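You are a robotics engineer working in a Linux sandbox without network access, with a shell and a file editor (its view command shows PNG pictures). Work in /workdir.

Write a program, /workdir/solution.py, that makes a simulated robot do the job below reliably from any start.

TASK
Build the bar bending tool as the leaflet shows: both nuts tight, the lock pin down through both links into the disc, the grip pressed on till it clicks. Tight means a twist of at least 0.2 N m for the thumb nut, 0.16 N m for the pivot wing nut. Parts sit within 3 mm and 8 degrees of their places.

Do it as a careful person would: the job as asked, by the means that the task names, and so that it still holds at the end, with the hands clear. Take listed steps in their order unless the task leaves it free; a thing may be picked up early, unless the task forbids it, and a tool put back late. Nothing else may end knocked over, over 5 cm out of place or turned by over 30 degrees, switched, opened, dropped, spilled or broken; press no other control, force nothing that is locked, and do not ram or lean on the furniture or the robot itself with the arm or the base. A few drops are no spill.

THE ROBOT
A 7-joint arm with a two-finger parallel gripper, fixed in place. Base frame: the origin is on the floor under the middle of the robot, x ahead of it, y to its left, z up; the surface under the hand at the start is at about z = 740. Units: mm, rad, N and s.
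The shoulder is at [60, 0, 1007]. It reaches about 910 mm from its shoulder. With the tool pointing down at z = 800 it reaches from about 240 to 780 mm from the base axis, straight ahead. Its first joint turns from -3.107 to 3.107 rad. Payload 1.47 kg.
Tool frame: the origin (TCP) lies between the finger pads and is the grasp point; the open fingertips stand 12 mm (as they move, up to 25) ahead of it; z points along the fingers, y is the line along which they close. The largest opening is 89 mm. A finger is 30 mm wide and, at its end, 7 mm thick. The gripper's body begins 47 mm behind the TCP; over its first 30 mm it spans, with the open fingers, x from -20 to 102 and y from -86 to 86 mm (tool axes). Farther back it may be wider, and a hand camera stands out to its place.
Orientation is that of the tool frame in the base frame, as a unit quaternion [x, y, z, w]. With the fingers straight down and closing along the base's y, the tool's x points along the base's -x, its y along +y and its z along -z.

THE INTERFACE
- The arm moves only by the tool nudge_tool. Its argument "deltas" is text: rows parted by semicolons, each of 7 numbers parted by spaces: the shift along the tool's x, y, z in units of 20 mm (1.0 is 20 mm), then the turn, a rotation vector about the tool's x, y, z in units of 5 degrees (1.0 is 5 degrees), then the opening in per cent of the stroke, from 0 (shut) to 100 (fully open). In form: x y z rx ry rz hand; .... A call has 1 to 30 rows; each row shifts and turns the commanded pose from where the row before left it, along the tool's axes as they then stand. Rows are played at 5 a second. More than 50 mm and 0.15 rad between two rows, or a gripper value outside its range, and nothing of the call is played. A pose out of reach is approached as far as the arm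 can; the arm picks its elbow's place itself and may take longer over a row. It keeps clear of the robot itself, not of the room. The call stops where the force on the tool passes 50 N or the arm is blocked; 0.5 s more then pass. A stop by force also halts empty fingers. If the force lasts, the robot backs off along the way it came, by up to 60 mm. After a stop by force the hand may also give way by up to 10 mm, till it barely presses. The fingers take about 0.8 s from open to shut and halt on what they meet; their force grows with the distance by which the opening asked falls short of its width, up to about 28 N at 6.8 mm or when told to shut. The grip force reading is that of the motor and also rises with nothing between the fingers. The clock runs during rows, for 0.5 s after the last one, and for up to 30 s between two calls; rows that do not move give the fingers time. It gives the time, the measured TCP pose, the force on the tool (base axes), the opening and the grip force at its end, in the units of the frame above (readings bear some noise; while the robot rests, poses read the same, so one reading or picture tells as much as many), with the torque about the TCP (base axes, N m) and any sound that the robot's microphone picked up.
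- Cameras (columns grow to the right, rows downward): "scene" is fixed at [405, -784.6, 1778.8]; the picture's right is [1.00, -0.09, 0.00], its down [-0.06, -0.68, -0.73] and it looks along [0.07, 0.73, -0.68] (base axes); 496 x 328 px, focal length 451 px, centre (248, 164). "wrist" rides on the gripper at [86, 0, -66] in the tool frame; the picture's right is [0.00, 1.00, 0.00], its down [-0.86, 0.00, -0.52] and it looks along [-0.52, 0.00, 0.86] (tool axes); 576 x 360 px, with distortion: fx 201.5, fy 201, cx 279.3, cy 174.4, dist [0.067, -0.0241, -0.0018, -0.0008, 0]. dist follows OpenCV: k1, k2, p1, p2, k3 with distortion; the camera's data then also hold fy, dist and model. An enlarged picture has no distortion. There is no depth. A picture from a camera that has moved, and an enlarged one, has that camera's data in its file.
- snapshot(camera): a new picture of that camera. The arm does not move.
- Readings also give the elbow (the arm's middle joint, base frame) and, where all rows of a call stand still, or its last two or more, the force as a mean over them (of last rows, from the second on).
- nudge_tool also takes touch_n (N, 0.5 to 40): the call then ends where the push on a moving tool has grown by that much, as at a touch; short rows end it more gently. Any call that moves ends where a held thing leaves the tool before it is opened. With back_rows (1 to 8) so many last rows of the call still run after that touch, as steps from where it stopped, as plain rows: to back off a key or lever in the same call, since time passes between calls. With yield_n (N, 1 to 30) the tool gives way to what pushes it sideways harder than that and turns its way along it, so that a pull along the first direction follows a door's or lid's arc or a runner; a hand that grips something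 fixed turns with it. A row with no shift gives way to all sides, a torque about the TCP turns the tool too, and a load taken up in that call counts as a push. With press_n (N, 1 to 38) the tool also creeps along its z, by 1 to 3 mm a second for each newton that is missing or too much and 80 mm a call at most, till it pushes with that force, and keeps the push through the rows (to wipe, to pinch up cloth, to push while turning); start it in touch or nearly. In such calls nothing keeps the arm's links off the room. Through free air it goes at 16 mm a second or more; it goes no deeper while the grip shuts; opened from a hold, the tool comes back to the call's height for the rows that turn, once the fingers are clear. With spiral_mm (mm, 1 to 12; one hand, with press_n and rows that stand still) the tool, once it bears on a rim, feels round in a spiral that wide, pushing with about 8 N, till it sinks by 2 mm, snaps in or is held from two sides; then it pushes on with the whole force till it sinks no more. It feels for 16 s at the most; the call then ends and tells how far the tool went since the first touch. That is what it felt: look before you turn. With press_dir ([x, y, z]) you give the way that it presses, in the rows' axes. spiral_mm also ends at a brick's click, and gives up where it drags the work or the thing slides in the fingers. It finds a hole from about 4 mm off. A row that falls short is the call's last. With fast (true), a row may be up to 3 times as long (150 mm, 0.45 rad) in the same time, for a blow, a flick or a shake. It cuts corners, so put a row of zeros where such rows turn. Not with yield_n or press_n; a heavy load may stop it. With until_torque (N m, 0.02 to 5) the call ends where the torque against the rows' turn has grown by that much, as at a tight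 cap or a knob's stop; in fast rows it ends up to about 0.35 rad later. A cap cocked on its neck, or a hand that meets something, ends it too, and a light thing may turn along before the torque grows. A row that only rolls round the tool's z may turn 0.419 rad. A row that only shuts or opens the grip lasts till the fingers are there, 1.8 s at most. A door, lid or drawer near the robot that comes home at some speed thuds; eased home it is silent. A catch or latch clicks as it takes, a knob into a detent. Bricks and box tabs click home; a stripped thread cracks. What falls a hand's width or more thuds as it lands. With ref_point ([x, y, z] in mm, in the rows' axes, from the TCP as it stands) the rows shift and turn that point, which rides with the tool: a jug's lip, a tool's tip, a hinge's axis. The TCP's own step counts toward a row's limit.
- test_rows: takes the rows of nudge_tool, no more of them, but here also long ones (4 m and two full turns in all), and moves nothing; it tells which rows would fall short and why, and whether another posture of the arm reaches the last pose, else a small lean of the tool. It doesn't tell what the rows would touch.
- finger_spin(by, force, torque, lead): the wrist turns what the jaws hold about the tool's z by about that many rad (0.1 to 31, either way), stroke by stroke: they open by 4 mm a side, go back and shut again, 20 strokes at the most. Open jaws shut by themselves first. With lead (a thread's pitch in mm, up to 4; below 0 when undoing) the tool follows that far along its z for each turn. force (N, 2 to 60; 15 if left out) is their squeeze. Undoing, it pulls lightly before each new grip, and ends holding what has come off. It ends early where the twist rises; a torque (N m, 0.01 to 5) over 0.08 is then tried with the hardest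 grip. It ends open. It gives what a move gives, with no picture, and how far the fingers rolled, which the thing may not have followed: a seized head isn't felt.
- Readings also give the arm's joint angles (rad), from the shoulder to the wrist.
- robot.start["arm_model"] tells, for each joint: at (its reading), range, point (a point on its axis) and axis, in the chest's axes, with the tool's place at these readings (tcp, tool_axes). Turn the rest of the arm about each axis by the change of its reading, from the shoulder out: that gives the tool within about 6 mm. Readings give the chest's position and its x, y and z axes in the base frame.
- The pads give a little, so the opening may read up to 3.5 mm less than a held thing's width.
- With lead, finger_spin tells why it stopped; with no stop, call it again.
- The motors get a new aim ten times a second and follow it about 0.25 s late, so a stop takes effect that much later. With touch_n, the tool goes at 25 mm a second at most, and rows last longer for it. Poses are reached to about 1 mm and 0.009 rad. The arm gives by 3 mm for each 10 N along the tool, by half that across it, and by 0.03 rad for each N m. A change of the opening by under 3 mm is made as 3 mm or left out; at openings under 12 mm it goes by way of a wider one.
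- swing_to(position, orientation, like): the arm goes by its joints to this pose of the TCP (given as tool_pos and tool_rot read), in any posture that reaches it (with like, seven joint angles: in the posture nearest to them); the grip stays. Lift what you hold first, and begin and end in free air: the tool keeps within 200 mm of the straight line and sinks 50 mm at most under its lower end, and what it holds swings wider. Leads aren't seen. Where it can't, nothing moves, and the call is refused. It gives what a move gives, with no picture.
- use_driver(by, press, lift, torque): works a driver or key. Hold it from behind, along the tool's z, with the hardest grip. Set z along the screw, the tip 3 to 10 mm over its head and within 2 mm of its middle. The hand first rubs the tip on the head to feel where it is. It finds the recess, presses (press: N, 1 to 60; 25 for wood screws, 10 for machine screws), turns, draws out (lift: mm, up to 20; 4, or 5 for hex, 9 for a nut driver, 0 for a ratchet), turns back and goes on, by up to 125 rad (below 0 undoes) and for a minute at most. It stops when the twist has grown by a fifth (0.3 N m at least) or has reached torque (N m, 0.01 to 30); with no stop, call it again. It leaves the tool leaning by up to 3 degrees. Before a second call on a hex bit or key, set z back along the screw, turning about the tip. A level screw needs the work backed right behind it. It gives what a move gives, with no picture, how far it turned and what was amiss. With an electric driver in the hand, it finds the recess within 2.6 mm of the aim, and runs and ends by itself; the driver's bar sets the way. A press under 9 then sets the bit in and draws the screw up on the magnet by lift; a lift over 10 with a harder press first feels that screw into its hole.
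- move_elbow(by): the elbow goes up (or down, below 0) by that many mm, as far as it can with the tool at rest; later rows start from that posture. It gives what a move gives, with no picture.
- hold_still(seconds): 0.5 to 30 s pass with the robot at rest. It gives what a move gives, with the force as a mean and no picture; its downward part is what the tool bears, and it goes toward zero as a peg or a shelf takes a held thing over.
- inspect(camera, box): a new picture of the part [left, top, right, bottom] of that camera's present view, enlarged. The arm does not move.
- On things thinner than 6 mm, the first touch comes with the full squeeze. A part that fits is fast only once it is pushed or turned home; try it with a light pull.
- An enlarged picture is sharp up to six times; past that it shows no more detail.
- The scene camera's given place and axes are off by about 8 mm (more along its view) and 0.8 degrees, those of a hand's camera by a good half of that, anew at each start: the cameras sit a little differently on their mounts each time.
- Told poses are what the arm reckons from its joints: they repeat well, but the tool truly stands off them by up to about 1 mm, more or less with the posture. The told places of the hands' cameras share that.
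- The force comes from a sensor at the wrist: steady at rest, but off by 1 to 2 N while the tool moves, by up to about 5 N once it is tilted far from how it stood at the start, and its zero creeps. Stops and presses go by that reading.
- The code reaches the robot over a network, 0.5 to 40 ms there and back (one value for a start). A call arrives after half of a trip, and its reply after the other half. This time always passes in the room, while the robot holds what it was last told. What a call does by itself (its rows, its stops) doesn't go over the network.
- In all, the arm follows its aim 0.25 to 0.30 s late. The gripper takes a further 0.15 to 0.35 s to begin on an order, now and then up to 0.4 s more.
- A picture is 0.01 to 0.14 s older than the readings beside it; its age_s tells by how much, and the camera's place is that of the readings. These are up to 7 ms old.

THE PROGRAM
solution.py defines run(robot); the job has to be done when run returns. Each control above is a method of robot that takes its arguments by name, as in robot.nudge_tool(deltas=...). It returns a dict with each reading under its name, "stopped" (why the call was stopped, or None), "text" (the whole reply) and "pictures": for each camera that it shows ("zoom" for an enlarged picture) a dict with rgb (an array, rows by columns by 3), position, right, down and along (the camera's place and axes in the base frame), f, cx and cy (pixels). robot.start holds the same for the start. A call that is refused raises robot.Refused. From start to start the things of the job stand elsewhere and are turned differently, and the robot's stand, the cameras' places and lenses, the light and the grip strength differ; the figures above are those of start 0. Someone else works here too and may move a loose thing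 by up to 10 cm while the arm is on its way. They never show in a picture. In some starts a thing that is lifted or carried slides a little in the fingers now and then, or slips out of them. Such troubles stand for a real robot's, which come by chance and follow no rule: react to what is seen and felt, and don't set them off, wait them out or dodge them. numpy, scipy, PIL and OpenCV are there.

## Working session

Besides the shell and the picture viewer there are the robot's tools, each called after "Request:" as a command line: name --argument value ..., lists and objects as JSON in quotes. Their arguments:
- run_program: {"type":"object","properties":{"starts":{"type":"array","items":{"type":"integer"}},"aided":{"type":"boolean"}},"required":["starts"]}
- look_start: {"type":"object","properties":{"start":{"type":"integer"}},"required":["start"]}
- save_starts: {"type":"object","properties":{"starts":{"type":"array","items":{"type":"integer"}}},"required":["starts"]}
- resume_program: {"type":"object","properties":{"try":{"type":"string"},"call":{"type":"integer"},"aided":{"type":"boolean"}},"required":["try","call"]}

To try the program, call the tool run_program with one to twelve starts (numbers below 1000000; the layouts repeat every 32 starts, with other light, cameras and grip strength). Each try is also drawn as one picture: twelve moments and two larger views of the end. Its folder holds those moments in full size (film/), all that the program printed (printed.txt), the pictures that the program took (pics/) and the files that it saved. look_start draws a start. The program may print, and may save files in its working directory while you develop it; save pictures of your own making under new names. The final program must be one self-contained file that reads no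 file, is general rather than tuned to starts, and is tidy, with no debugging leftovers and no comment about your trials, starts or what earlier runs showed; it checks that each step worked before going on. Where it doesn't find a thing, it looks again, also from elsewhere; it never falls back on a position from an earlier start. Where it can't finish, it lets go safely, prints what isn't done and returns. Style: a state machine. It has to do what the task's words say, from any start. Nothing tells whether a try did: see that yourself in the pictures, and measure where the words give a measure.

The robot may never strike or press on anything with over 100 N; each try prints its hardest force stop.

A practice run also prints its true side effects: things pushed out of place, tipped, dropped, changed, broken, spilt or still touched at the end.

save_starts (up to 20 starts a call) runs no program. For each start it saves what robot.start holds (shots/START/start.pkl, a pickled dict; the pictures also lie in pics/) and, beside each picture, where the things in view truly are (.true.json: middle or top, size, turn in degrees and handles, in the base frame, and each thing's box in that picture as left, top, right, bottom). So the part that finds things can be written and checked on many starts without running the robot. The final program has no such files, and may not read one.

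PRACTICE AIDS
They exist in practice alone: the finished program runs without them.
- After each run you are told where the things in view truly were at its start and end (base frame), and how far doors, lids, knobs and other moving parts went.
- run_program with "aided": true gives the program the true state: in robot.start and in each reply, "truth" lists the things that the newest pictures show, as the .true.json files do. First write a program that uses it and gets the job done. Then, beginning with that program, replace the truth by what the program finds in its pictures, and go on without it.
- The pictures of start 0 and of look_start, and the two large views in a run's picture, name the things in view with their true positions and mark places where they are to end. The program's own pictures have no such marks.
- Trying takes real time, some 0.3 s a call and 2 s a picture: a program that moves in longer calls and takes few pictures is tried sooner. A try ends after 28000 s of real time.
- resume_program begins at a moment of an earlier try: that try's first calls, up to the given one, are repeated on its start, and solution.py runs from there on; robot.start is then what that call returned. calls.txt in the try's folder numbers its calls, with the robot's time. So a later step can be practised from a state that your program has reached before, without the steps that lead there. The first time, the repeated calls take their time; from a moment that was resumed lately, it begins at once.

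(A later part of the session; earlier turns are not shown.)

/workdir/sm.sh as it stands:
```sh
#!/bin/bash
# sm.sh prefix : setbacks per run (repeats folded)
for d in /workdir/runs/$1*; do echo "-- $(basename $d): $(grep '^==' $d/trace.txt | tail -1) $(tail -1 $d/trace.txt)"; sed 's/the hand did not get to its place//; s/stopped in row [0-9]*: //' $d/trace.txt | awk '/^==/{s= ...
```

```bash
cd /workdir && cat src/p8_job.py
```

```text
# ---------------------------------------------------------------- the job

SETBACKS_PER_STEP, DETOURS_PER_STEP = 11, 10


class State(Enum):
    SET_UP = auto()
    CHOOSE = auto()
    SEARCH = auto()
    DRAG = auto()
    TAKE = auto()
    PUT_ASIDE = auto()
    ALIGN = auto()
    INSERT = auto()
    THREAD = auto()
    TIGHTEN = auto()
    PRESS = auto()
    STRAIGHTEN = auto()
    CHECK = auto()
    RECOVER = auto()
    REVIEW = auto()
    FINISH = auto()
    END = auto()


class Job:
    """One method for each state; it does that state's work and gives the next state."""

    def __init__(self, robot):
        self.robot = robot
        self.arm = Arm(robot)
        self.bench = Bench(self.arm)
        self.part = self.plan = self.held = self.twin = self.last_seen = None
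        self.ready, self.most_done, self.setbacks, self.detours = False, 0, 0, 0

    def run(self, state=State.SET_UP):
        while state is not State.END:
            dbg('==', state.name, *([STEPS.index(self.step), self.step.kind.name] if self.bench.to_do else [20]), hook=(self, state))
            try:
                state = getattr(self, state.name.lower())()
            except (Setback, self.robot.Refused) as trouble:
                dbg('!!', state.name, trouble)
                self.setbacks += 1
                if state is State.FINISH:
                    state = State.END
                else:
                    state = State.RECOVER if self.setbacks <= SETBACKS_PER_STEP else State.FINISH

    # ------------------------------------------------------------ states

    def set_up(self):
        arm, bench = self.arm, self.bench
        arm.opening = 0
        arm.move(raised(arm.aim, max(TABLE_Z + 310 - arm.aim[2, 3], 0)))
        near = find_pattern(View(self.robot.start["pictures"]["scene"]), (400, 0), 700, TABLE_Z + 16, base_pattern)[0][:3, 3]
        aside = 50 * level(2.4 * self.setbacks) * (self.setbacks > 0)
        bench.find_fixtures(near, aside)
        bench.find_base(near)
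        bench.calibrate()
        bench.find_fixtures(near, aside)
        self.ready = True
        list(bench.survey())
        return State.CHOOSE

    def choose(self):
        """Picks a part for the next step, makes sure of it and plans how to move it."""
        if not self.bench.to_do:
            return State.FINISH
        bench, step = self.bench, self.step
        seat, centred = bench.seat(step), step.torque > 0
        parts = bench.parts_of(step.kind)
        if not parts:
            return State.SEARCH

        def promise(part):
            plan = plan_transfer(part, [seat], bench.room(part), centred)
            in_the_way = Room([bench.base]).gap(part) < 3
            return 60 * min(part.score, 0.6) - (plan.cost if plan else 15) + 30 * in_the_way * (self.setbacks < 3)

        part = max(parts, key=promise) if parts[1:] else parts[0]
        self.last_seen = part.middle
        self.part = part = bench.examine(part)
        if not part or part.name != step.kind.name:
            raise Setback(f"a second look does not show the {step.kind.name}")
        room = bench.room(part)
        at_a_dead_end = self.setbacks >= 4 * (self.detours + 1)
        self.plan = None if at_a_dead_end else plan_transfer(part, [seat], room, centred)
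        self.twin = self.plan and inverse(seat) @ self.plan.goal
        if not self.plan:
            self.detours += 1
            if self.detours > DETOURS_PER_STEP:
                raise Setback(f"the {part.name} cannot be grasped as its seat needs")
            self.plan = plan_detour(part, seat, room, bench.free_spots(part), centred)
        dbg('plan', self.twin is not None, *([self.plan.cost, self.plan.grasp[:3, 3], self.plan.grasp[:3, 2]] if self.plan else []))
        return State.TAKE if self.plan else State.DRAG

    def search(self):
        """Looks where the part last was, then at doubtful things, then over the whole bench."""
        bench, kind = self.bench, self.step.kind
        slant = 0.35 * level(2.4 * self.setbacks) * (self.setbacks > 1)
        home = bench.rack if kind is STOP_PIN else bench.seated(self.step)
        for _ in bench.search_near(kind, home.middle if self.last_seen is None else self.last_seen, slant):
            if bench.surplus(kind) >= 0:
                break
        if not bench.parts_of(kind):
            bench.find_fixtures(bench.base.pose[:3, 3], 100 * slant)
            if not any(bench.parts_of(kind) for _ in bench.survey(slant)):
                raise Setback(f"no {kind.name} was found")
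        return State.CHOOSE

    def drag(self):
        """Draws a part to where it can be grasped."""
        arm, bench = self.arm, self.bench
        way = plan_drag(self.part, bench.room(self.part))
        if not way:
            raise Setback(f"the hand cannot get at the {self.part.name}")
        arm.travel(raised(way[0], HOVER), bench.room())
        self.look_before_taking(self.part)
        arm.lower(raised(way[0], -4), 4)
        pull = (way[1] - way[0])[:3, 3]
        arm.press(9, rows=int(norm(pull) / 4), way=pull)
        self.last_seen = self.part.middle + pull
        arm.rise(HOVER)
        return State.SEARCH

    def take(self):
        arm, bench, plan = self.arm, self.bench, self.plan
        arm.opening = plan.width + SPARE_TO_TAKE
        arm.travel(raised(plan.part.pose @ plan.grasp, HOVER), bench.room(self.part))
        part = self.look_before_taking(plan.part)
        tool = part.pose @ plan.grasp
        arm.lower(tool, 5)
        if arm.pose[2, 3] > tool[2, 3] + 2.5:
            raise Setback(f"the fingers met something beside the {part.name}")
        arm.set_opening(0)
        if not 0.8 * plan.width - 2.5 < arm.width < plan.width + 2:
            raise Setback(f"the fingers did not close on the {part.name}")
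        self.held = part.at(inverse(arm.pose) @ part.pose)
        if self.step.torque and part.pose[2, 2] > 0.9 and norm((part.pose - bench.seat(self.step))[:2, 3]) < 2:
            self.twin = turn(heading((inverse(bench.seat(self.step)) @ part.pose)[:, 0]) * Z)
            return State.THREAD
        arm.rise(HOVER)
        self.see_held()
        return State.PUT_ASIDE if self.twin is None else State.ALIGN

    def put_aside(self):
        arm, goal = self.arm, self.plan.goal
        arm.travel(raised(goal @ inverse(self.held.pose), HOVER), self.bench.room(), self.held)
        self.see_held(0)
        tool = goal @ inverse(self.held.pose)
        arm.lower(raised(tool, -LOOSE_RELEASE - 2), 4, [tool[2, 3]])
        self.last_seen = self.held.at(goal).middle
        self.let_go()
        return State.REVIEW if self.setbacks else State.SEARCH

    def align(self):
        """Brings the part just over its seat and measures both in the same pictures."""
        arm, bench, step, room = self.arm, self.bench, self.step, self.bench.room()
        arm.travel(raised(self.seated_tool, max(step.entries[0] + 14, HOVER)), room, self.held)
        arm.move(raised(self.seated_tool, step.entries[0] + 10), 10, rest=1)
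        view, middle = self.see_held(), self.held.at(bench.seat(step) @ self.twin).middle
        if not bench.refit([view, arm.look_at(middle, 70)], middle, [self.held.at(arm.pose @ self.held.pose)]):
            raise Setback("the base is not as it was")
        if not posture(self.seated_tool, 1)[0] or room.hand_gap(self.seated_tool, arm.width + 3) < -1:
            raise Setback(f"the {step.kind.name} has slid too far in the fingers")
        arm.move(raised(self.seated_tool, step.entries[0] + 3), 10)
        return State.THREAD if step.torque else State.INSERT

    def insert(self):
        """Lowers the part home; a part that has hold of the lever also swings it straight."""
        arm, bench, step = self.arm, self.bench, self.step
        self.feel_down(step.pause)
        if step.steers and abs(bench.lever) > 0.5 * DEG:
            tool, swings = raised(self.seated_tool, step.pause), np.linspace(0, -bench.lever, int(abs(bench.lever) / 0.01) + 2)
            arm.play([about(bench.base.pose[:3, 3], swing * Z) @ tool for swing in swings], touch_n=20)
            bench.lever = 0.0
        if step.kind is LOCK_PIN:
            self.feel_down(0)
        self.let_go()
        return State.PRESS if step.kind is GRIP else State.CHECK

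    def thread(self):
        """Sets the nut lightly on the start of its thread."""
        arm, step, tool = self.arm, self.step, self.seated_tool
        arm.move(raised(tool, 3), 0.4, touch_n=3)
        dbg('touch', (arm.pose - tool)[:3, 3])
        arm.press(4)
        if arm.pose[2, 3] - tool[2, 3] > step.entries[0] - 2:
            arm.press(6, spiral_mm=3)
        dbg('thread', (arm.pose - tool)[:3, 3])
        if arm.pose[2, 3] - tool[2, 3] > step.entries[0] - 1 or not self.holding:
            raise Setback(f"the {step.kind.name} did not find its stud")
        return State.TIGHTEN

    def tighten(self):
        """Runs the nut down stroke by stroke, and draws it up till the wrist feels the twist."""
        arm, step = self.arm, self.step
        height, self.held = arm.pose[2, 3] - self.seated_tool[2, 3], None
        centred = self.bench.seat(step) @ self.twin @ self.plan.grasp
        notch, clear = np.pi if step.kind.folds else 0.1, 2 * step.kind.shape.skeleton[:, 0].max() + 9
        arm.set_opening(clear)
        arm.move(raised(centred, height), 5)
        for _ in range(24):
            dbg('nut', arm.aim[2, 3] - centred[2, 3])
            idle = arm.torque[2]
            arm.set_opening(0)
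            if arm.roll(max(2.5 - arm.last_joint, 0), 0.25, until_torque=0.14) and self.draw_up(idle) > 1.2 * step.torque:
                self.let_go()
                arm.roll(np.clip(arm.last_joint, -2, 2) - arm.last_joint, 0.4)
                return State.CHECK
            arm.set_opening(clear)
            stroke = max((arm.last_joint + 2.6) // notch * notch, 0)
            arm.roll(-stroke, 0.4, sink=min(PITCH * stroke / (2 * np.pi), arm.aim[2, 3] - centred[2, 3] - 1.5))
        raise Setback(f"the {step.kind.name} does not get tight")

    def press(self):
        """Pushes the grip home from above with the shut fingers."""
        arm, bench = self.arm, self.bench
        grip, room = bench.seated(self.step), bench.room()
        top = apply(grip.pose, GRIP.height * Z)
        tools = np.array([tool_pose(top, twist, lean * np.cross(level(azimuth(top)), Z)) @ shift(-fingertip(0) * Z)
                          for twist, lean in product(np.arange(-150, 151, 30) * DEG, (0, 0.15, 0.3))])
        tool = tools[roomiest(tools, strain(tools, 0), room, 0, np.inf)[1] or 0]
        arm.opening = 0
        arm.travel(raised(tool, HOVER + 15), Room([*room.things, grip.at(raised(grip.pose, HOVER))]))
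        arm.lower(tool, 6)
        for force in (20, 30, 38, 38):
            if not arm.clicked:
                arm.press(force, rows=12)
                dbg('press', force, arm.clicked, (arm.pose - tool)[:3, 3])
        arm.rise(HOVER)
        if not arm.clicked:
            raise Setback("the grip did not click")
        return State.STRAIGHTEN

    def straighten(self):
        """Shuts the fingers on the grip where it belongs, which takes up the handle's play."""
        arm, bench = self.arm, self.bench
        bench.lever = bench.handle_play = 0.0
        grip, room = bench.seated(self.step), bench.room()
        width = GRIP.holds[0].width
        tools = np.array([grip.pose @ shift(GRIP.height * Z) @ turn(spin * Z) @ FLIP @ turn((skew, pitch, 0))
                          for spin, skew, pitch in product((0, np.pi), (0, -0.2, 0.2), (0, -0.3, 0.3))])
        best = roomiest(tools, strain(tools, width, 0.1), room, 2 * width, np.inf)[1]
        if best is not None:
            arm.opening = 2 * width
            arm.travel(raised(tools[best], HOVER), Room([*room.things, grip]))
            if not arm.lower(tools[best], 5):
                arm.set_opening(width - 4)
            self.let_go()
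        return State.CHECK

    def check(self):
        """Makes sure by pictures that the part sits in its place, and that the lever still has its other parts."""
        bench, step = self.bench, self.step
        self.last_seen = bench.seated(step).middle
        if not bench.sees_seated(step) and not bench.confirm(step):
            raise Setback(f"the {step.kind.name} is not seen in its place")
        bench.done.append(step)
        self.last_seen, self.arm.clicked = None, False
        if len(bench.done) > self.most_done:
            self.most_done, self.setbacks, self.detours = len(bench.done), 0, 0
        if step.on_lever:
            bench.look_over_work()
        return State.CHOOSE

    def recover(self):
        """Gets the hand clear and takes the step up again; a part still held is put aside at every second setback."""
        arm, bench = self.arm, self.bench
        if self.held and not self.holding:
            self.last_seen, self.held = np.r_[arm.pose[:2, 3], TABLE_Z], None
        lift = np.clip(TABLE_Z + 190 - arm.aim[2, 3], 0, 75)
        if not self.held or arm.move(raised(arm.aim, lift), 5, touch_n=20):
            self.let_go(lift)
        if not self.ready:
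            return State.SET_UP
        if not self.held:
            return State.REVIEW
        if self.twin is not None and self.setbacks % 2:
            return State.ALIGN
        self.plan.goal, self.twin = plan_set_down(self.held, arm.width, bench.room(), bench.free_spots()), None
        return State.PUT_ASIDE

    def review(self):
        """Looks the work over after a setback: the base or lever may have moved, or the part be on its pin after all."""
        bench = self.bench
        bench.look_over_work()
        if not bench.to_do:
            return State.FINISH
        step, part, seen = self.step, bench.seated(self.step), None
        if self.last_seen is not None and norm((self.last_seen - part.middle)[:2]) < 60:
            bench.look_from_aside(part, level(2.4 * self.setbacks), bench.assembly)
            seen = bench.find_on_seat(step, np.arange(0, step.entries[0], 3))
        if not seen:
            return State.SEARCH if bench.surplus(step.kind) < 0 else State.CHOOSE
        if step.kind is GRIP:
            return State.STRAIGHTEN if self.arm.clicked else State.PRESS
        if not step.torque and norm(seen.middle - part.middle) < 2.5:
            return State.CHECK
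        self.plan = plan_transfer(seen, [part.pose], bench.room(), step.torque > 0)
        if not self.plan:
            raise Setback(f"the hand cannot get at the {part.name}")
        self.part, self.twin = seen, inverse(part.pose) @ self.plan.goal
        return State.TAKE

    def finish(self):
        """Sets down whatever is held, tells what is missing and takes the hand away."""
        missing = [step.kind.name for step in self.bench.to_do]
        print(f"Not done: {', '.join(missing)}." if missing else "The bending tool is built.")
        if self.holding:
            self.arm.lower(raised(self.arm.aim, TABLE_Z - self.arm.aim[2, 3]), 5)
            self.let_go()
        self.arm.rise(np.clip(TABLE_Z + 220 - self.arm.aim[2, 3], 0, 120))
        return State.END

    # ------------------------------------------------------------ what the states share

    @property
    def step(self):
        return self.bench.to_do[0]

    @property
    def holding(self):
        return self.held is not None and self.arm.width > 3

    @property
    def seated_tool(self):
        """The tool's pose when the held part is in its seat."""
        return self.bench.seat(self.step) @ self.twin @ inverse(self.held.pose)

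    def look_before_taking(self, part):
        """The part's exact pose, from just over it; from now on it no longer counts as lying there."""
        others = self.bench.neighbours(self.part)
        self.bench.loose = [other for other in self.bench.loose if other is not self.part]
        seen, support = refine([self.arm.look_at(part.skeleton)], part, on_the_level(2, part), others)
        dbg('hover', support, seen.middle - part.middle)
        if support < 0.35:
            raise Setback(f"the {part.name} is not where it was")
        return seen

    def see_held(self, least=0.22):
        """Measures how the part now sits in the fingers; gives the picture."""
        arm = self.arm
        if not self.holding:
            raise Setback(f"the {self.held.name} slipped out of the fingers")
        part, pads = self.held.at(arm.pose @ self.held.pose), arm.pose @ shift(0, 0, fingertip(arm.width) - 10)
        if part.name == GRIP.name:
            part.shape = grip_shape(arm.width)
        view = arm.look_at(part.skeleton, 12)
        fewest = max(len(Trace(view, part, ()).points), 8)

        def fitted(aside, down, pitch):
            start = part.at(raised(pads @ shift(aside * X) @ turn(pitch * Y) @ inverse(pads) @ part.pose, -down))
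            return refine([view], start, (2, 1, 2, 0.01, 0.05, 0.01), axes=pads, fewest=fewest)

        seen, support = fitted(0, 0, 0)
        if support < 0.6:
            dbg('in hand first', support)
            slid = max((fitted(*slide) for slide in product((0, -4, 4), (0, 4, 8), (0, -0.12, 0.12))), key=lambda fit: fit[1])
            seen, support = slid if slid[1] > support + 0.08 else (seen, support)
        dbg('in hand', support, (seen.middle - part.middle) @ arm.pose[:3, :3], rotvec_of(inverse(arm.pose) @ seen.pose @ inverse(self.held.pose)) / DEG)
        if support < least:
            raise Setback(f"the {part.name} is not seen in the fingers")
        self.held = seen.at(inverse(arm.pose) @ seen.pose)
        return view

    def let_go(self, lift=HOVER + 15):
        self.held = None
        if self.arm.opening < self.arm.width - 1:
            self.arm.set_opening(max(self.arm.width, self.plan.width if self.plan else 0) + SPARE_TO_LET_GO)
        self.arm.rise(lift)

    def draw_up(self, idle):
        """Turns the nut on in small steps; gives the most twist, over the idle reading, that it bore three steps running."""
        arm, twists = self.arm, [0.0] * 3
        while len(twists) < 30 and arm.last_joint < 2.7 and np.mean(twists[-3:]) < 1.35 * self.step.torque:
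            arm.roll(0.02, 0.1)
            twists.append(arm.torque[2] - idle)
        dbg('tight', idle, np.array(twists[3:]))
        return np.convolve(twists, np.ones(3) / 3).max()

    def feel_down(self, height):
        """Lowers the held part to that height over its seat, feeling round wherever it catches."""
        arm, tool, stalls = self.arm, raised(self.seated_tool, height), 0
        entries = [tool[2, 3] - height + entry for entry in self.step.entries]
        while self.holding and stalls < 4:
            before = arm.pose[2, 3]
            stopped = arm.lower(tool, 8, entries)
            dbg('insert', bool(stopped), (arm.pose - tool)[:3, 3])
            if arm.pose[2, 3] > max(before - 1, tool[2, 3] + 2):
                stalls += 1
                arm.press(12, spiral_mm=2 + stalls)
                dbg('spiral', (arm.pose - tool)[:3, 3])
            if arm.pose[2, 3] <= tool[2, 3] + 2:
                return
        raise Setback(f"the {self.held.name} does not go home")


def run(robot):
    Job(robot).run()
```

```bash
cd /workdir && cat src/p6_bench.py
```

```text
# ---------------------------------------------------------------- what is known of the bench

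BORNE_OUT = 0.42
SURVEY_SPOTS = ((-360, 90), (-360, -90), (-360, -260), (-120, -260), (-120, -90),
                (130, -90), (130, -260), (380, -260), (380, -90), (380, 90))
CALIBRATION_POSES = (((0, 0, 220), 0), ((-40, 45, 150), 0), ((-40, -45, 150), 0), ((0, 0, 160), 2.1), ((0, 0, 160), -2.1))


class Bench:
    """The things on the bench top, as the hand's camera last saw them."""

    def __init__(self, arm):
        self.arm = arm
        self.base = self.rack = self.leaflet = None
        self.done, self.loose, self.strange, self.places = [], [], [], []
        self.lever = self.handle_play = 0.0

    @property
    def to_do(self):
        return [step for step in STEPS if step not in self.done]

    @property
    def assembly(self):
        return [self.base, *map(self.seated, self.done)]

    @property
    def things(self):
        wall = self.leaflet and Thing("wall", WALL, self.leaflet.pose)
        return [thing for thing in (*self.assembly, self.rack, self.leaflet, wall, *self.loose) if thing]

    def seat(self, step):
        play = about(HANDLE_PIVOT, (step.kind in (HANDLE, GRIP)) * self.handle_play * Z)
        return self.base.pose @ turn(step.on_lever * self.lever * Z) @ play @ shift(step.seat)

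    def seated(self, step):
        return Thing(step.kind.name, step.kind.shape, self.seat(step))

    def room(self, without=None):
        return Room(thing for thing in self.things if thing is not without)

    def neighbours(self, thing, without=()):
        return [other for other in self.things if other not in (thing, *without) and other.shape is not WALL
                and norm(other.middle - thing.middle) < other.shape.radius + thing.shape.radius + 40]

    def free_spots(self, without=None):
        """A few roomy places within easy reach, each midway between two where parts have lain."""
        spots = np.array([(a + b) / 2 for a, b in combinations(self.places, 2)])
        clearance = Bodies(self.room(without).things + self.strange).distance(spots + 5 * Z)
        chosen = []
        for spot in spots[np.argsort(abs(norm((spots - SHOULDER)[:, :2]) - 520) / 6 - np.minimum(clearance, 110))]:
            if len(chosen) < 4 and all(norm(spot - other) > 60 for other in chosen):
                chosen.append(spot)
        return chosen

    def locate(self, name, shape, pattern, height, near, reach, plausible=lambda pose: True):
        """Finds a large thing in the camera's whole view."""
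        view = self.arm.picture()
        poses = find_pattern(view, near, reach, TABLE_Z + height, pattern, plausible)
        starts = [Thing(name, shape, pose @ shift(along, 0, 0)) for along, pose in product(range(-60, 61, 15), poses)]
        thing, support = max((refine([view], start, on_the_level(10, start), reaches=(8, 5, 3, 2), fewest=60) for start in starts),
                             key=lambda fit: fit[1], default=(None, 0))
        dbg('locate', name, len(starts) // 9, support)
        if support < 0.5:
            raise Setback(f"the {name} was not found")
        return thing

    def find_fixtures(self, near, aside):
        """Finds the leaflet, which stands behind the base, and the rack of stop pins."""
        def behind_base(pose):
            x, y, _ = apply(inverse(pose), near)
            return abs(x) < 260 and -320 < y < 0 and pose[:3, 1] @ level(azimuth(pose[:3, 3])) > 0.6

        self.arm.travel(tool_pose(near + aside + 310 * Z, 0, 0.5 * np.cross(level(azimuth(near)), Z)), self.room())
        self.leaflet = self.locate("leaflet", LEAFLET, leaflet_pattern, 0, near, 400, behind_base)
        self.rack = self.locate("rack", RACK, rack_pattern, 14, near, 550)

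    def find_base(self, near):
        self.arm.go_and_see(near, self.room(), 340)
        self.base = self.locate("base", BASE, base_pattern, 16, near, 150)

    def look_over_work(self):
        """Measures the base and its lever anew, wherever they have got to; a part that has left its seat is to do again."""
        side = self.base.pose[:3, 1]
        self.arm.go_and_see(self.base.middle, self.room(), 260, 0.35 * side * np.sign(side @ (self.arm.pose[:3, 0])))
        view = self.arm.look_at(self.base.skeleton, 15)
        if not self.refit([view], self.base.middle):
            self.find_base(self.base.pose[:3, 3])
            view = self.arm.look_at(self.base.skeleton, 15)
            self.base = refine([view], self.base, on_the_level(5, self.base), self.assembly[1:], (4, 2, 1, 0.5))[0]
            self.refit([view], self.base.middle)
        for step in self.done[::-1]:
            part, others = self.seated(step), self.assembly_without(step)
            seen, support = refine([view], part, (0.7, 0.7, 0.5, 0, 0, 0.02), others, (1.5, 1, 0.6))
            dbg('  audit', STEPS.index(step), support, share_unhidden(part, view.eye, others), seen.middle - part.middle)
            if step.kind is HANDLE and support > BORNE_OUT:
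                self.handle_play += heading((inverse(part.pose) @ seen.pose)[:, 0])
            if support < BORNE_OUT and share_unhidden(part, view.eye, others) > 0.4 and not self.confirm(step):
                dbg('!! gone', step.kind.name)
                self.done.remove(step)

    def assembly_without(self, step):
        return [self.base, *(self.seated(other) for other in self.done if other is not step)]

    def find_on_seat(self, step, heights=(0,)):
        """The step's part, if a picture shows it at about one of these heights over its seat."""
        part, others = self.seated(step), self.assembly_without(step)
        view = self.arm.look_at(np.r_[part.skeleton, part.skeleton + max(heights) * Z], 10)
        spins = np.arange(0, 180, 15) * DEG if step.kind is WING_NUT else [0]
        starts = [part.at(raised(part.pose, height) @ turn(spin * Z)) for height, spin in product(heights, spins)]
        seen, support = max((refine([view], start, (1, 1, 3, 0, 0, 0.1), others, fewest=30) for start in starts), key=lambda fit: fit[1])
        dbg('check', support, seen.middle - part.middle, rotvec_of(inverse(part.pose) @ seen.pose)[2] / DEG)
        return seen if support > BORNE_OUT else None

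    def sees_seated(self, step):
        seen = self.find_on_seat(step)
        return bool(seen) and norm(seen.middle - self.seated(step).middle) < 2.5

    def confirm(self, step):
        """Does a close look, from one side or another, show the step's part in its seat?"""
        for angle in (1.5, -1.5, 0):
            self.look_from_aside(self.seated(step), self.base.pose[:3, :3] @ level(angle), self.assembly_without(step))
            if self.sees_seated(step):
                return True
        return False

    def calibrate(self):
        """Finds how the camera truly sits on the hand, from several views of the base."""
        arm, base, views = self.arm, self.base, []
        pivot = base.pose[:3, 3]
        for offset, twist in CALIBRATION_POSES:
            arm.travel(tool_pose(pivot + apply(turn(azimuth(pivot) * Z), offset), twist), self.room())
            views.append(arm.look_at(pivot + [85 * Z, *(75 * level(angle) + 24 * Z for angle in range(7))]))

        def unpack(numbers):
            return shift(numbers[:3]) @ turn(numbers[3:6]), shift(*numbers[6:8], 0) @ base.pose @ turn(numbers[8] * Z)

        def poses_for(numbers):
            correction, pose = unpack(numbers)
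            return [view.pose @ inverse(view.pose @ correction) @ pose for view in views]

        numbers, support = adjust(views, base, poses_for, (5, 5, 6, 0.01, 0.01, 0.01, 8, 8, 0.08),
                                  reaches=(6, 4, 2, 1, 0.5, 0.25, 0.25))
        dbg('calibrate', support, numbers[:3], numbers[3:6] / DEG)
        if support < 0.5:
            raise Setback("the views of the base do not agree")
        correction, base.pose = unpack(numbers)
        arm.correction = arm.correction @ correction

    def refit(self, views, near, held=()):
        """Brings the base and its lever up to date round a point; False if the views do not bear the base out."""
        base, support = refine(views, self.base, (2, 2, 0, 0, 0, 0.005), [*held, *self.assembly[1:]], axes=shift(near))
        dbg('base', support, (base.pose - self.base.pose)[:2, 3], rotvec_of(inverse(self.base.pose) @ base.pose)[2] / DEG)
        if support < BORNE_OUT:
            return False
        self.base = base
        pivot, parts = base.pose @ turn(self.lever * Z), self.assembly
        swinging = [part for part, step in zip(parts[1:], self.done) if step.on_lever]
        lever = Shape(*(replace(prism, place=inverse(pivot) @ part.pose @ prism.place)
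                        for part in swinging for prism in part.shape.prisms))
        others = [*held, *(part for part in parts if part not in swinging)]
        for swing in sorted(np.arange(-60, 61, 3) * DEG, key=abs)[:3 if held else None] if swinging else ():
            seen, support = refine(views, Thing("lever", lever, pivot @ turn(swing * Z)), (0.2, 0.2, 0, 0, 0, 0.02),
                                   others, (1.5, 1, 0.5, 0.25), base.pose, 150)
            dbg('lever', swing / DEG, support, heading((inverse(base.pose) @ seen.pose)[:, 0]) / DEG, [len(Trace(v, seen, others).points) for v in views])
            if support > 0.53:
                self.lever = heading((inverse(base.pose) @ seen.pose)[:, 0])
                break
        return True

    def parts_of(self, kind):
        return [part for part in self.loose if part.name == kind.name]

    def surplus(self, kind):
        """How many more such parts are known than the remaining steps need."""
        return len(self.parts_of(kind)) - sum(step.kind.name == kind.name for step in self.to_do)

    def doubtful(self):
        """The parts that were seen least surely, those of which there are too many first."""
        def spare(part):
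            return sum(other.score < part.score for other in self.parts_of(part)) < self.surplus(part)

        ranked = sorted(self.loose, key=lambda part: part.score - spare(part))
        return [part for part in ranked[:4] if part.score < 0.6 or spare(part)]

    def survey(self, slant=np.zeros(3)):
        """Goes over the whole bench top; yields after each look."""
        for x, y in SURVEY_SPOTS:
            yield self.visit(apply(self.leaflet.pose, (x, y, 0)), 340, slant)
        for thing in self.strange[:8]:
            if thing in self.strange:
                yield self.visit(thing.middle, 300, slant)

    def search_near(self, kind, point, slant):
        """Looks for a part round a point; yields after each look."""
        yield self.visit(point, 380, slant)
        yield self.hunt(kind, point, slant)
        if Bodies([self.base]).distance(point[None])[0] < 120:
            yield self.hunt(kind, self.base.middle, slant)
        self.strange.sort(key=lambda thing: norm(thing.middle - point))
        for thing in self.strange[:3] + self.doubtful():
            self.loose = [part for part in self.loose if part is not thing]
            yield self.visit(thing.middle, 280, slant)
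            yield self.hunt(kind, thing.middle, slant)

    def visit(self, point, distance, slant=np.zeros(3)):
        if self.arm.go_and_see(point, self.room(), distance, slant):
            self.scan(point)

    def hunt(self, kind, point, slant):
        """Looks round a point for a part that has fallen on or against something."""
        if not self.arm.go_and_see(point, self.room(), 280, slant):
            return
        doubtful, view, finds = self.doubtful(), self.arm.look_at(point, 140), []
        known = [thing for thing in self.things if thing not in doubtful]
        for blob in [blob for blob in find_strays(view, known, kind) if self.within_bounds(blob.middle)][:5]:
            close_view = self.arm.look_at(view.at_height(blob.pixels, TABLE_Z + 30), 15 + max(kind.shape.radius - blob.size[1] / 2, 0) * 2)
            finds.append(make_out(blob, [close_view], kind, self.neighbours(blob.mark, doubtful)))
        for part in sorted(finds, key=lambda part: -part.score)[:2]:
            if part.score > BORNE_OUT and self.surplus(kind) < 0:
                self.examine(part)

    def look_from_aside(self, part, side, others):
        """Brings the camera to that side of the part, or to the nearest from which the others hide little of it."""
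        slants = [0.6 * level(heading(side) + angle) for angle in (0, 1, -1, 2, -2)]
        slants.sort(key=lambda slant: -min(share_unhidden(part, part.middle + 250 * unit(Z + slant), others), 0.8))
        any(self.arm.go_and_see(part.middle, self.room(), 250, slant) for slant in slants)

    def examine(self, part):
        """Takes a second look at a part, from another side; gives what it proves to be, or None."""
        first, kind = part.views[0], KINDS[part.name]
        side = level(heading(part.pose[:, 2]) if abs(part.pose[2, 2]) < 0.5 else azimuth(part.middle))
        self.look_from_aside(part, -side * np.sign(side @ (first.eye - part.middle)), self.neighbours(part))
        self.loose = [other for other in self.loose if other is not part]
        clashing = [other for other in self.loose if norm((other.middle - part.middle)[:2]) < 9 or Room([other]).gap(part) < -3]
        views, others = [first, self.arm.look_at(part.skeleton, 15)], self.neighbours(part, clashing)
        seen = replace(likeliest(part.rivals, views, others), blob=part.blob)
        seen.score = min(seen.score, 1.2 * refine(views[1:], seen, on_the_level(0.5, seen), others, (0.6, 0.35))[1])
        if part.blob and (seen.score < 0.52 or len(part.rivals) == 1):
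            seen = make_out(part.blob, views, kind, others)
        dbg('second', seen.score)
        if seen.score < max([BORNE_OUT] + [other.score for other in clashing]):
            return None
        self.loose = [other for other in self.loose if other not in clashing] + [seen]
        return seen

    def within_bounds(self, point):
        x, y, _ = apply(inverse(self.leaflet.pose), point)
        return -620 < x < 640 and -420 < y < 200

    def scan(self, point):
        """Brings what is known of the surroundings of a point up to date."""
        view = self.arm.look_at(point, 0.42 * norm((self.arm.pose @ CAMERA_MOUNT)[:3, 3] - point))
        covered = silhouette(view, [*view.blinds, self.leaflet], 8).astype(np.uint8)

        def share_in_sight(thing):
            pixels = view.pixels(thing.skeleton)
            return (view.holds(pixels, 5) & (sample(covered, pixels) == 0)).mean()

        self.strange = [thing for thing in self.strange if share_in_sight(thing) < 1]
        if share_in_sight(self.rack) > 0.6:
            self.rack, support = refine([view], self.rack, on_the_level(5, self.rack), self.neighbours(self.rack), (5, 3, 1.5, 0.8))
            dbg('rack', support)
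        for part in [part for part in self.loose if share_in_sight(part) > 0.9]:
            seen, support = refine([view], part, on_the_level(2, part), self.neighbours(part), (2, 1))
            dbg('  still', part.name, support, norm(seen.middle - part.middle))
            if support < 0.25 or norm(seen.middle - part.middle) > 3:
                self.loose.remove(part)
        for hole in RACK.prisms[1:]:
            pin = Thing(STOP_PIN.name, STOP_PIN.shape, self.rack.pose @ hole.place @ shift(-hole.half * Z))
            if share_in_sight(pin) == 1 and all(norm(part.middle - pin.middle) > 15 for part in self.loose):
                pin, score = refine([view], pin, on_the_level(1, pin), self.neighbours(pin), (1.5, 0.8))
                dbg('  pin', hole.place[0, 3], score)
                if score > 0.4:
                    pin = likeliest([(1.0, pin)], [self.arm.look_at(pin.skeleton, 15)], self.neighbours(pin))
                    self.loose += [pin] * int(pin.score > 0.45)
        for blob in find_blobs(view, self.things):
            if not self.within_bounds(blob.middle) or blob.share_under(self.loose) > 0.5:
                continue
            kinds = {step.kind: 1.0 if self.surplus(step.kind) < 0 else 0.8 for step in self.to_do}
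            part = blob.whole and identify(blob, self.arm.look_at(blob.ground, 22), kinds, self.neighbours(blob.mark))
            if part and part.score > 0.36:
                self.loose.append(part)
                self.places.append(np.r_[part.middle[:2], TABLE_Z])
            else:
                self.strange.append(blob.mark)
        bodies = Bodies(self.loose)
        self.strange = [thing for thing in self.strange if bodies.distance(thing.middle[None])[0] > 15]
```

Request:
run_program --starts '[4,6,10,16,0,3,5,7]' --aided true

```text
start 4: the program ran to its end; ended at 1121 s after 622 calls; force stops 0; side effects: none; picture: runs/027_start4/film.png
truly, at the start (base frame, mm): bender base middle [520.0, 88.0, 783.0], turned -90.0 degrees; anvil block middle [426.0, 351.0, 751.0], turned -157.0 degrees; plain stop pin middle [585.0, 485.0, 771.0], turned -90.0 degrees; plain stop pin middle [585.0, 445.0, 771.0], turned -90.0 degrees; stop roller middle [374.0, 54.0, 753.0], turned -138.0 degrees; stop roller middle [324.0, 520.0, 753.0], turned -90.0 degrees; lever link middle [529.0, -122.0, 744.0], turned -172.0 degrees; lever link middle [399.0, -234.0, 744.0], turned -74.0 degrees; large former middle [350.0, 247.0, 752.0], turned -59.0 degrees; shouldered pin middle [346.0, 372.0, 760.0], turned -42.0 degrees; shouldered pin middle [434.0, 410.0, 760.0], turned 21.0 degrees; shouldered pin middle [714.0, 325.0, 760.0], turned 47.0 degrees; pressure roller middle [508.0, 365.0, 752.0], turned 172.0 degrees; lever handle middle [527.0, -230.0, 771.0], turned -23.0 degrees; thrust washer middle [339.0, 471.0, 744.0], turned 136.0 degrees; lock pin middle [694.0, 479.0, 747.0], turned -150.0 degrees
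truly, at the end (base frame, mm): bender base middle [520.0, 87.0, 783.0], turned -90.0 degrees; anvil block middle [470.0, 152.0, 775.0], turned -90.0 degrees; plain stop pin middle [479.0, 99.0, 775.0], turned -41.0 degrees; plain stop pin middle [561.0, 181.0, 775.0], turned -134.0 degrees; stop roller middle [561.0, 181.0, 777.0], turned -142.0 degrees; stop roller middle [479.0, 99.0, 777.0], turned 128.0 degrees; lever link middle [520.0, 78.0, 768.0], turned -90.0 degrees; lever link middle [520.0, 78.0, 800.0], turned -90.0 degrees; large former middle [520.0, 140.0, 784.0], turned -89.0 degrees; shouldered pin middle [520.0, 44.0, 784.0], turned -86.0 degrees; shouldered pin middle [520.0, 95.0, 784.0], turned 66.0 degrees; shouldered pin middle [520.0, 16.0, 784.0], turned 137.0 degrees; pressure roller middle [520.0, 94.0, 784.0], turned -142.0 degrees; lever handle middle [520.0, -11.0, 803.0], turned -91.0 degrees; thrust washer middle [520.0, 140.0, 808.0], turned 165.0 degrees; lock pin middle [520.0, 74.0, 787.0], turned 154.0 degrees
The bending tool is built.

start 6: the program ran to its end; ended at 1137 s after 623 calls; force stops 0; side effects: none; picture: runs/027_start6/film.png
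truly, at the start (base frame, mm): bender base middle [631.0, 202.0, 783.0], turned -49.0 degrees; anvil block middle [353.0, 258.0, 751.0], turned -64.0 degrees; plain stop pin middle [354.0, 544.0, 771.0], turned -45.0 degrees; plain stop pin middle [382.0, 516.0, 771.0], turned -45.0 degrees; stop roller middle [417.0, 290.0, 753.0], turned 88.0 degrees; stop roller middle [317.0, 338.0, 753.0], turned 119.0 degrees; lever link middle [791.0, -48.0, 744.0], turned 132.0 degrees; lever link middle [900.0, 135.0, 744.0], turned 89.0 degrees; large former middle [382.0, 173.0, 752.0], turned 61.0 degrees; shouldered pin middle [422.0, 608.0, 760.0], turned -159.0 degrees; shouldered pin middle [303.0, 388.0, 760.0], turned -114.0 degrees; shouldered pin middle [225.0, 462.0, 760.0], turned 63.0 degrees; pressure roller middle [467.0, 645.0, 752.0], turned -78.0 degrees; lever handle middle [629.0, -32.0, 771.0], turned -173.0 degrees; thrust washer middle [478.0, 542.0, 744.0], turned -62.0 degrees; lock pin middle [438.0, 107.0, 747.0], turned -13.0 degrees
truly, at the end (base frame, mm): bender base middle [631.0, 202.0, 783.0], turned -49.0 degrees; anvil block middle [551.0, 217.0, 775.0], turned 131.0 degrees; plain stop pin middle [600.0, 299.0, 775.0], turned -91.0 degrees; plain stop pin middle [593.0, 184.0, 775.0], turned -60.0 degrees; stop roller middle [600.0, 300.0, 777.0], turned 40.0 degrees; stop roller middle [592.0, 184.0, 777.0], turned 20.0 degrees; lever link middle [638.0, 195.0, 768.0], turned -49.0 degrees; lever link middle [638.0, 195.0, 800.0], turned -49.0 degrees; large former middle [597.0, 242.0, 784.0], turned 88.0 degrees; shouldered pin middle [626.0, 208.0, 784.0], turned 93.0 degrees; shouldered pin middle [660.0, 169.0, 784.0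], turned -150.0 degrees; shouldered pin middle [679.0, 148.0, 784.0], turned -60.0 degrees; pressure roller middle [627.0, 207.0, 784.0], turned 144.0 degrees; lever handle middle [697.0, 128.0, 803.0], turned -48.0 degrees; thrust washer middle [597.0, 241.0, 808.0], turned -126.0 degrees; lock pin middle [640.0, 192.0, 787.0], turned -157.0 degrees
The bending tool is built.

start 10: the program ran to its end; ended at 1178 s after 656 calls; force stops 0; side effects: none; picture: runs/027_start10/film.png
truly, at the start (base frame, mm): bender base middle [447.0, 288.0, 783.0], turned -45.0 degrees; anvil block middle [359.0, 184.0, 751.0], turned 0.0 degrees; plain stop pin middle [219.0, 593.0, 771.0], turned -44.0 degrees; plain stop pin middle [248.0, 565.0, 771.0], turned -44.0 degrees; stop roller middle [402.0, 50.0, 753.0], turned -6.0 degrees; stop roller middle [94.0, 540.0, 753.0], turned -45.0 degrees; lever link middle [734.0, 45.0, 744.0], turned 54.0 degrees; lever link middle [569.0, -21.0, 744.0], turned 132.0 degrees; large former middle [275.0, 399.0, 752.0], turned 148.0 degrees; shouldered pin middle [214.0, 345.0, 760.0], turned -159.0 degrees; shouldered pin middle [382.0, 648.0, 760.0], turned -100.0 degrees; shouldered pin middle [148.0, 579.0, 760.0], turned 79.0 degrees; pressure roller middle [284.0, 243.0, 752.0], turned 35.0 degrees; lever handle middle [550.0, 139.0, 771.0], turned -128.0 degrees; thrust washer middle [167.0, 373.0, 744.0], turned -114.0 degrees; lock pin middle [354.0, 565.0, 747.0], turned 107.0 degrees
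truly, at the end (base frame, mm): bender base middle [447.0, 288.0, 783.0], turned -45.0 degrees; anvil block middle [366.0, 298.0, 775.0], turned -45.0 degrees; plain stop pin middle [410.0, 268.0, 775.0], turned -77.0 degrees; plain stop pin middle [410.0, 383.0, 775.0], turned -60.0 degrees; stop roller middle [410.0, 383.0, 777.0], turned 23.0 degrees; stop roller middle [410.0, 268.0, 777.0], turned -165.0 degrees; lever link middle [454.0, 282.0, 768.0], turned -45.0 degrees; lever link middle [453.0, 281.0, 800.0], turned -45.0 degrees; large former middle [410.0, 326.0, 784.0], turned 118.0 degrees; shouldered pin middle [442.0, 293.0, 784.0], turned 97.0 degrees; shouldered pin middle [497.0, 237.0, 784.0], turned 109.0 degrees; shouldered pin middle [478.0, 257.0, 784.0], turned 35.0 degrees; pressure roller middle [441.0, 293.0, 784.0], turned -25.0 degrees; lever handle middle [517.0, 218.0, 803.0], turned -44.0 degrees; thrust washer middle [410.0, 325.0, 808.0], turned -145.0 degrees; lock pin middle [456.0, 278.0, 787.0], turned 154.0 degrees
The bending tool is built.

start 16: the program ran to its end; ended at 810 s after 467 calls; force stops 0; side effects: none; picture: runs/027_start16/film.png
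truly, at the start (base frame, mm): bender base middle [670.0, -62.0, 783.0], turned -90.0 degrees; anvil block middle [557.0, 107.0, 751.0], turned -103.0 degrees; plain stop pin middle [735.0, 335.0, 771.0], turned -90.0 degrees; plain stop pin middle [735.0, 295.0, 771.0], turned -90.0 degrees; stop roller middle [605.0, 180.0, 753.0], turned 9.0 degrees; stop roller middle [511.0, 240.0, 753.0], turned -89.0 degrees; lever link middle [516.0, -253.0, 744.0], turned -85.0 degrees; lever link middle [842.0, -355.0, 744.0], turned -54.0 degrees; large former middle [453.0, 185.0, 752.0], turned 99.0 degrees; shouldered pin middle [697.0, 100.0, 760.0], turned -93.0 degrees; shouldered pin middle [652.0, 303.0, 760.0], turned 15.0 degrees; shouldered pin middle [645.0, 221.0, 760.0], turned -100.0 degrees; pressure roller middle [636.0, 124.0, 752.0], turned 153.0 degrees; lever handle middle [697.0, -321.0, 771.0], turned -101.0 degrees; thrust washer middle [527.0, 288.0, 744.0], turned -160.0 degrees; lock pin middle [800.0, 337.0, 747.0], turned -6.0 degrees
truly, at the end (base frame, mm): bender base middle [670.0, -62.0, 783.0], turned -90.0 degrees; anvil block middle [620.0, 3.0, 775.0], turned -90.0 degrees; plain stop pin middle [711.0, 31.0, 775.0], turned -105.0 degrees; stop roller middle [711.0, 31.0, 777.0], turned -7.0 degrees; stop roller middle [629.0, -51.0, 777.0], turned 167.0 degrees; lever link middle [670.0, -72.0, 768.0], turned -90.0 degrees; lever link middle [842.0, -355.0, 744.0], turned -54.0 degrees; large former middle [670.0, -9.0, 784.0], turned 69.0 degrees; pressure roller middle [670.0, -54.0, 784.0], turned 77.0 degrees; lever handle middle [669.0, -161.0, 803.0], turned -90.0 degrees; thrust washer middle [527.0, 288.0, 744.0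], turned -160.0 degrees; lock pin middle [800.0, 337.0, 747.0], turned -6.0 degrees; small former middle [724.0, -132.0, 760.0], turned -135.0 degrees; square former middle [617.0, -132.0, 760.0], turned 180.0 degrees; thumb nut middle [620.0, 19.0, 794.0], turned 30.0 degrees; pivot wing nut middle [487.0, -114.0, 751.0], turned -167.0 degrees
Not done: lever link, thrust washer, wing nut, lock pin, grip.

start 0: the program ran to its end; ended at 1361 s after 752 calls; force stops 0; side effects: none; picture: runs/027_start0/film.png
truly, at the start (base frame, mm): bender base middle [526.0, 288.0, 783.0], turned -50.0 degrees; anvil block middle [207.0, 369.0, 751.0], turned 20.0 degrees; plain stop pin middle [331.0, 591.0, 771.0], turned -48.0 degrees; stop roller middle [285.0, 479.0, 753.0], turned 144.0 degrees; stop roller middle [176.0, 533.0, 753.0], turned 84.0 degrees; lever link middle [809.0, 171.0, 744.0], turned 53.0 degrees; lever link middle [779.0, -13.0, 744.0], turned -107.0 degrees; large former middle [421.0, 637.0, 752.0], turned -112.0 degrees; shouldered pin middle [229.0, 575.0, 760.0], turned -14.0 degrees; shouldered pin middle [387.0, 415.0, 760.0], turned -135.0 degrees; shouldered pin middle [149.0, 409.0, 760.0], turned -132.0 degrees; pressure roller middle [322.0, 220.0, 752.0], turned -47.0 degrees; lever handle middle [633.0, 98.0, 771.0], turned -162.0 degrees; lock pin middle [345.0, 444.0, 747.0], turned 151.0 degrees; small former middle [339.0, 354.0, 752.0], turned -44.0 degrees; square former middle [138.0, 468.0, 752.0], turned -150.0 degrees
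truly, at the end (base frame, mm): bender base middle [526.0, 288.0, 783.0], turned -50.0 degrees; anvil block middle [447.0, 304.0, 775.0], turned -50.0 degrees; plain stop pin middle [487.0, 270.0, 775.0], turned -83.0 degrees; plain stop pin middle [497.0, 386.0, 775.0], turned -64.0 degrees; stop roller middle [498.0, 386.0, 777.0], turned 124.0 degrees; stop roller middle [487.0, 270.0, 777.0], turned 107.0 degrees; lever link middle [533.0, 281.0, 800.0], turned -49.0 degrees; lever link middle [533.0, 281.0, 768.0], turned -49.0 degrees; large former middle [493.0, 328.0, 784.0], turned 154.0 degrees; pressure roller middle [522.0, 294.0, 784.0], turned -141.0 degrees; lever handle middle [590.0, 213.0, 803.0], turned -51.0 degrees; thrust washer middle [492.0, 328.0, 808.0], turned -99.0 degrees; lock pin middle [535.0, 278.0, 787.0], turned 171.0 degrees; small former middle [612.0, 269.0, 760.0], turned -65.0 degrees; square former middle [530.0, 200.0, 760.0], turned 130.0 degrees; thumb nut middle [436.0, 318.0, 794.0], turned 81.0 degrees
The bending tool is built.

start 3: the program ran to its end; ended at 1025 s after 568 calls; force stops 0; side effects: none; picture: runs/027_start3/film.png
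truly, at the start (base frame, mm): bender base middle [452.0, 42.0, 783.0], turned -88.0 degrees; anvil block middle [456.0, 303.0, 751.0], turned 108.0 degrees; plain stop pin middle [544.0, 433.0, 771.0], turned -93.0 degrees; plain stop pin middle [542.0, 394.0, 771.0], turned -93.0 degrees; stop roller middle [416.0, 231.0, 753.0], turned -176.0 degrees; stop roller middle [380.0, 463.0, 753.0], turned 53.0 degrees; lever link middle [329.0, -371.0, 744.0], turned -158.0 degrees; lever link middle [329.0, -78.0, 744.0], turned -89.0 degrees; large former middle [721.0, 307.0, 752.0], turned -59.0 degrees; shouldered pin middle [713.0, 425.0, 760.0], turned 43.0 degrees; shouldered pin middle [498.0, 491.0, 760.0], turned -65.0 degrees; shouldered pin middle [273.0, 37.0, 760.0], turned 12.0 degrees; pressure roller middle [275.0, 308.0, 752.0], turned -122.0 degrees; lever handle middle [397.0, -229.0, 771.0], turned 41.0 degrees; thrust washer middle [327.0, 446.0, 744.0], turned 106.0 degrees; lock pin middle [436.0, 431.0, 747.0], turned -173.0 degrees
truly, at the end (base frame, mm): bender base middle [452.0, 42.0, 783.0], turned -88.0 degrees; anvil block middle [399.0, 104.0, 775.0], turned 93.0 degrees; plain stop pin middle [489.0, 138.0, 775.0], turned -132.0 degrees; plain stop pin middle [411.0, 52.0, 775.0], turned -132.0 degrees; stop roller middle [489.0, 138.0, 777.0], turned 174.0 degrees; stop roller middle [410.0, 52.0, 777.0], turned -80.0 degrees; lever link middle [452.0, 33.0, 800.0], turned -88.0 degrees; lever link middle [452.0, 32.0, 768.0], turned -88.0 degrees; large former middle [449.0, 95.0, 784.0], turned 168.0 degrees; shouldered pin middle [455.0, -30.0, 784.0], turned -103.0 degrees; shouldered pin middle [452.0, 49.0, 784.0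], turned -17.0 degrees; shouldered pin middle [453.0, -2.0, 784.0], turned 12.0 degrees; pressure roller middle [451.0, 49.0, 784.0], turned 118.0 degrees; lever handle middle [456.0, -57.0, 803.0], turned -88.0 degrees; thrust washer middle [450.0, 95.0, 808.0], turned 137.0 degrees; lock pin middle [452.0, 29.0, 787.0], turned 164.0 degrees
The bending tool is built.

start 5: the program ran to its end; ended at 996 s after 577 calls; force stops 0; side effects: none; picture: runs/027_start5/film.png
truly, at the start (base frame, mm): bender base middle [583.0, 289.0, 783.0], turned -44.0 degrees; anvil block middle [195.0, 518.0, 751.0], turned 42.0 degrees; plain stop pin middle [351.0, 626.0, 771.0], turned -44.0 degrees; plain stop pin middle [380.0, 598.0, 771.0], turned -44.0 degrees; stop roller middle [295.0, 471.0, 753.0], turned 143.0 degrees; stop roller middle [212.0, 433.0, 753.0], turned -153.0 degrees; lever link middle [607.0, 67.0, 744.0], turned -131.0 degrees; lever link middle [823.0, 226.0, 744.0], turned 52.0 degrees; large former middle [373.0, 450.0, 752.0], turned 46.0 degrees; shouldered pin middle [243.0, 382.0, 760.0], turned -140.0 degrees; shouldered pin middle [302.0, 605.0, 760.0], turned 155.0 degrees; shouldered pin middle [247.0, 550.0, 760.0], turned 32.0 degrees; pressure roller middle [402.0, 305.0, 752.0], turned -64.0 degrees; lever handle middle [806.0, 58.0, 771.0], turned -5.0 degrees; thrust washer middle [406.0, 729.0, 744.0], turned 107.0 degrees; lock pin middle [454.0, 216.0, 747.0], turned -138.0 degrees
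truly, at the end (base frame, mm): bender base middle [583.0, 289.0, 783.0], turned -44.0 degrees; anvil block middle [502.0, 298.0, 775.0], turned -44.0 degrees; plain stop pin middle [547.0, 267.0, 775.0], turned -58.0 degrees; plain stop pin middle [545.0, 384.0, 775.0], turned -59.0 degrees; stop roller middle [544.0, 384.0, 777.0], turned 128.0 degrees; stop roller middle [547.0, 267.0, 777.0], turned 103.0 degrees; lever link middle [590.0, 282.0, 768.0], turned -44.0 degrees; lever link middle [590.0, 282.0, 800.0], turned -44.0 degrees; large former middle [546.0, 326.0, 784.0], turned 16.0 degrees; shouldered pin middle [615.0, 258.0, 784.0], turned -168.0 degrees; shouldered pin middle [635.0, 239.0, 784.0], turned 53.0 degrees; shouldered pin middle [578.0, 294.0, 784.0], turned -87.0 degrees; pressure roller middle [578.0, 294.0, 784.0], turned -123.0 degrees; lever handle middle [654.0, 220.0, 803.0], turned -44.0 degrees; thrust washer middle [545.0, 325.0, 808.0], turned 1.0 degrees; lock pin middle [592.0, 279.0, 787.0], turned 154.0 degrees
The bending tool is built.

start 7: the program ran to its end; ended at 1122 s after 635 calls; force stops 0; side effects: none; picture: runs/027_start7/film.png
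truly, at the start (base frame, mm): bender base middle [401.0, 356.0, 783.0], turned -50.0 degrees; anvil block middle [-13.0, 569.0, 751.0], turned 59.0 degrees; plain stop pin middle [153.0, 670.0, 771.0], turned -49.0 degrees; plain stop pin middle [179.0, 640.0, 771.0], turned -49.0 degrees; stop roller middle [85.0, 432.0, 753.0], turned 99.0 degrees; stop roller middle [189.0, 295.0, 753.0], turned -121.0 degrees; lever link middle [556.0, 172.0, 744.0], turned 9.0 degrees; lever link middle [347.0, 164.0, 744.0], turned 157.0 degrees; large former middle [260.0, 737.0, 752.0], turned -17.0 degrees; shouldered pin middle [60.0, 634.0, 760.0], turned -108.0 degrees; shouldered pin middle [224.0, 264.0, 760.0], turned -168.0 degrees; shouldered pin middle [91.0, 531.0, 760.0], turned -122.0 degrees; pressure roller middle [296.0, 273.0, 752.0], turned -12.0 degrees; lever handle middle [479.0, 39.0, 771.0], turned -29.0 degrees; thrust washer middle [99.0, 702.0, 744.0], turned 12.0 degrees; lock pin middle [249.0, 340.0, 747.0], turned -107.0 degrees
truly, at the end (base frame, mm): bender base middle [401.0, 356.0, 783.0], turned -50.0 degrees; anvil block middle [321.0, 372.0, 775.0], turned 131.0 degrees; plain stop pin middle [371.0, 454.0, 775.0], turned -94.0 degrees; plain stop pin middle [362.0, 338.0, 775.0], turned -96.0 degrees; stop roller middle [371.0, 454.0, 777.0], turned 65.0 degrees; stop roller middle [362.0, 339.0, 777.0], turned 10.0 degrees; lever link middle [407.0, 349.0, 800.0], turned -49.0 degrees; lever link middle [407.0, 349.0, 768.0], turned -49.0 degrees; large former middle [366.0, 396.0, 784.0], turned -82.0 degrees; pressure roller middle [396.0, 361.0, 784.0], turned 74.0 degrees; lever handle middle [465.0, 282.0, 803.0], turned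 -49.0 degrees; thrust washer middle [366.0, 396.0, 808.0], turned 37.0 degrees; lock pin middle [237.0, 261.0, 748.0], turned 105.0 degrees; small former middle [487.0, 338.0, 760.0], turned -64.0 degrees; square former middle [405.0, 268.0, 760.0], turned -140.0 degrees; thumb nut middle [310.0, 385.0, 794.0], turned 172.0 degrees
Not done: wing nut, lock pin, grip.
```

```bash
cd /workdir && ./sm.sh 027 20
```

```text
-- 027_start0: == FINISH 20 @751 real 2099.91 cpu 210.14 pics 261
   6 @247 ALIGN  (the held thing left the tool)
   8 @292 TAKE the lever link slipped out of the fingers
   12 @386 CHOOSE a second look does not show the shouldered pin
   12 @407 TAKE the fingers met something beside the shouldered pin
   17 @557 CHOOSE a second look does not show the wing nut
-- 027_start10: == FINISH 20 @655 real 1754.43 cpu 142.18 pics 207
-- 027_start16: == FINISH 15 lever link @466 real 933.95 cpu 112.02 pics 173
   15 @411 DRAG the hand cannot get at the lever link @416 @421 @426 @431 @436 @441 @446 @451 @456
   15 @459 CHOOSE the lever link cannot be grasped as its seat needs @464
-- 027_start3: == FINISH 20 @567 real 1453.85 cpu 82.66 pics 183
   11 @318 ALIGN  (the held thing left the tool)
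-- 027_start4: == FINISH 20 @621 real 1656.76 cpu 107.22 pics 192
   4 @185 CHOOSE a second look does not show the plain stop pin
-- 027_start5: == FINISH 20 @576 real 1498.53 cpu 79.49 pics 175
-- 027_start6: == FINISH 20 @622 real 1616.02 cpu 104.21 pics 204
-- 027_start7: == FINISH 17 wing nut @634 real 1315.28 cpu 157.68 pics 233
   0 @77 ALIGN  (the held thing left the tool) @278
   7 @288 TAKE the stop roller is not where it was
   7 @304 ALIGN  (the held thing left the tool)
   17 @572 TAKE there is no clear way for the hand @577 @583 @589 @595 @600 @606 @611 @617 @622
   17 @625 CHOOSE the wing nut cannot be grasped as its seat needs @631
```

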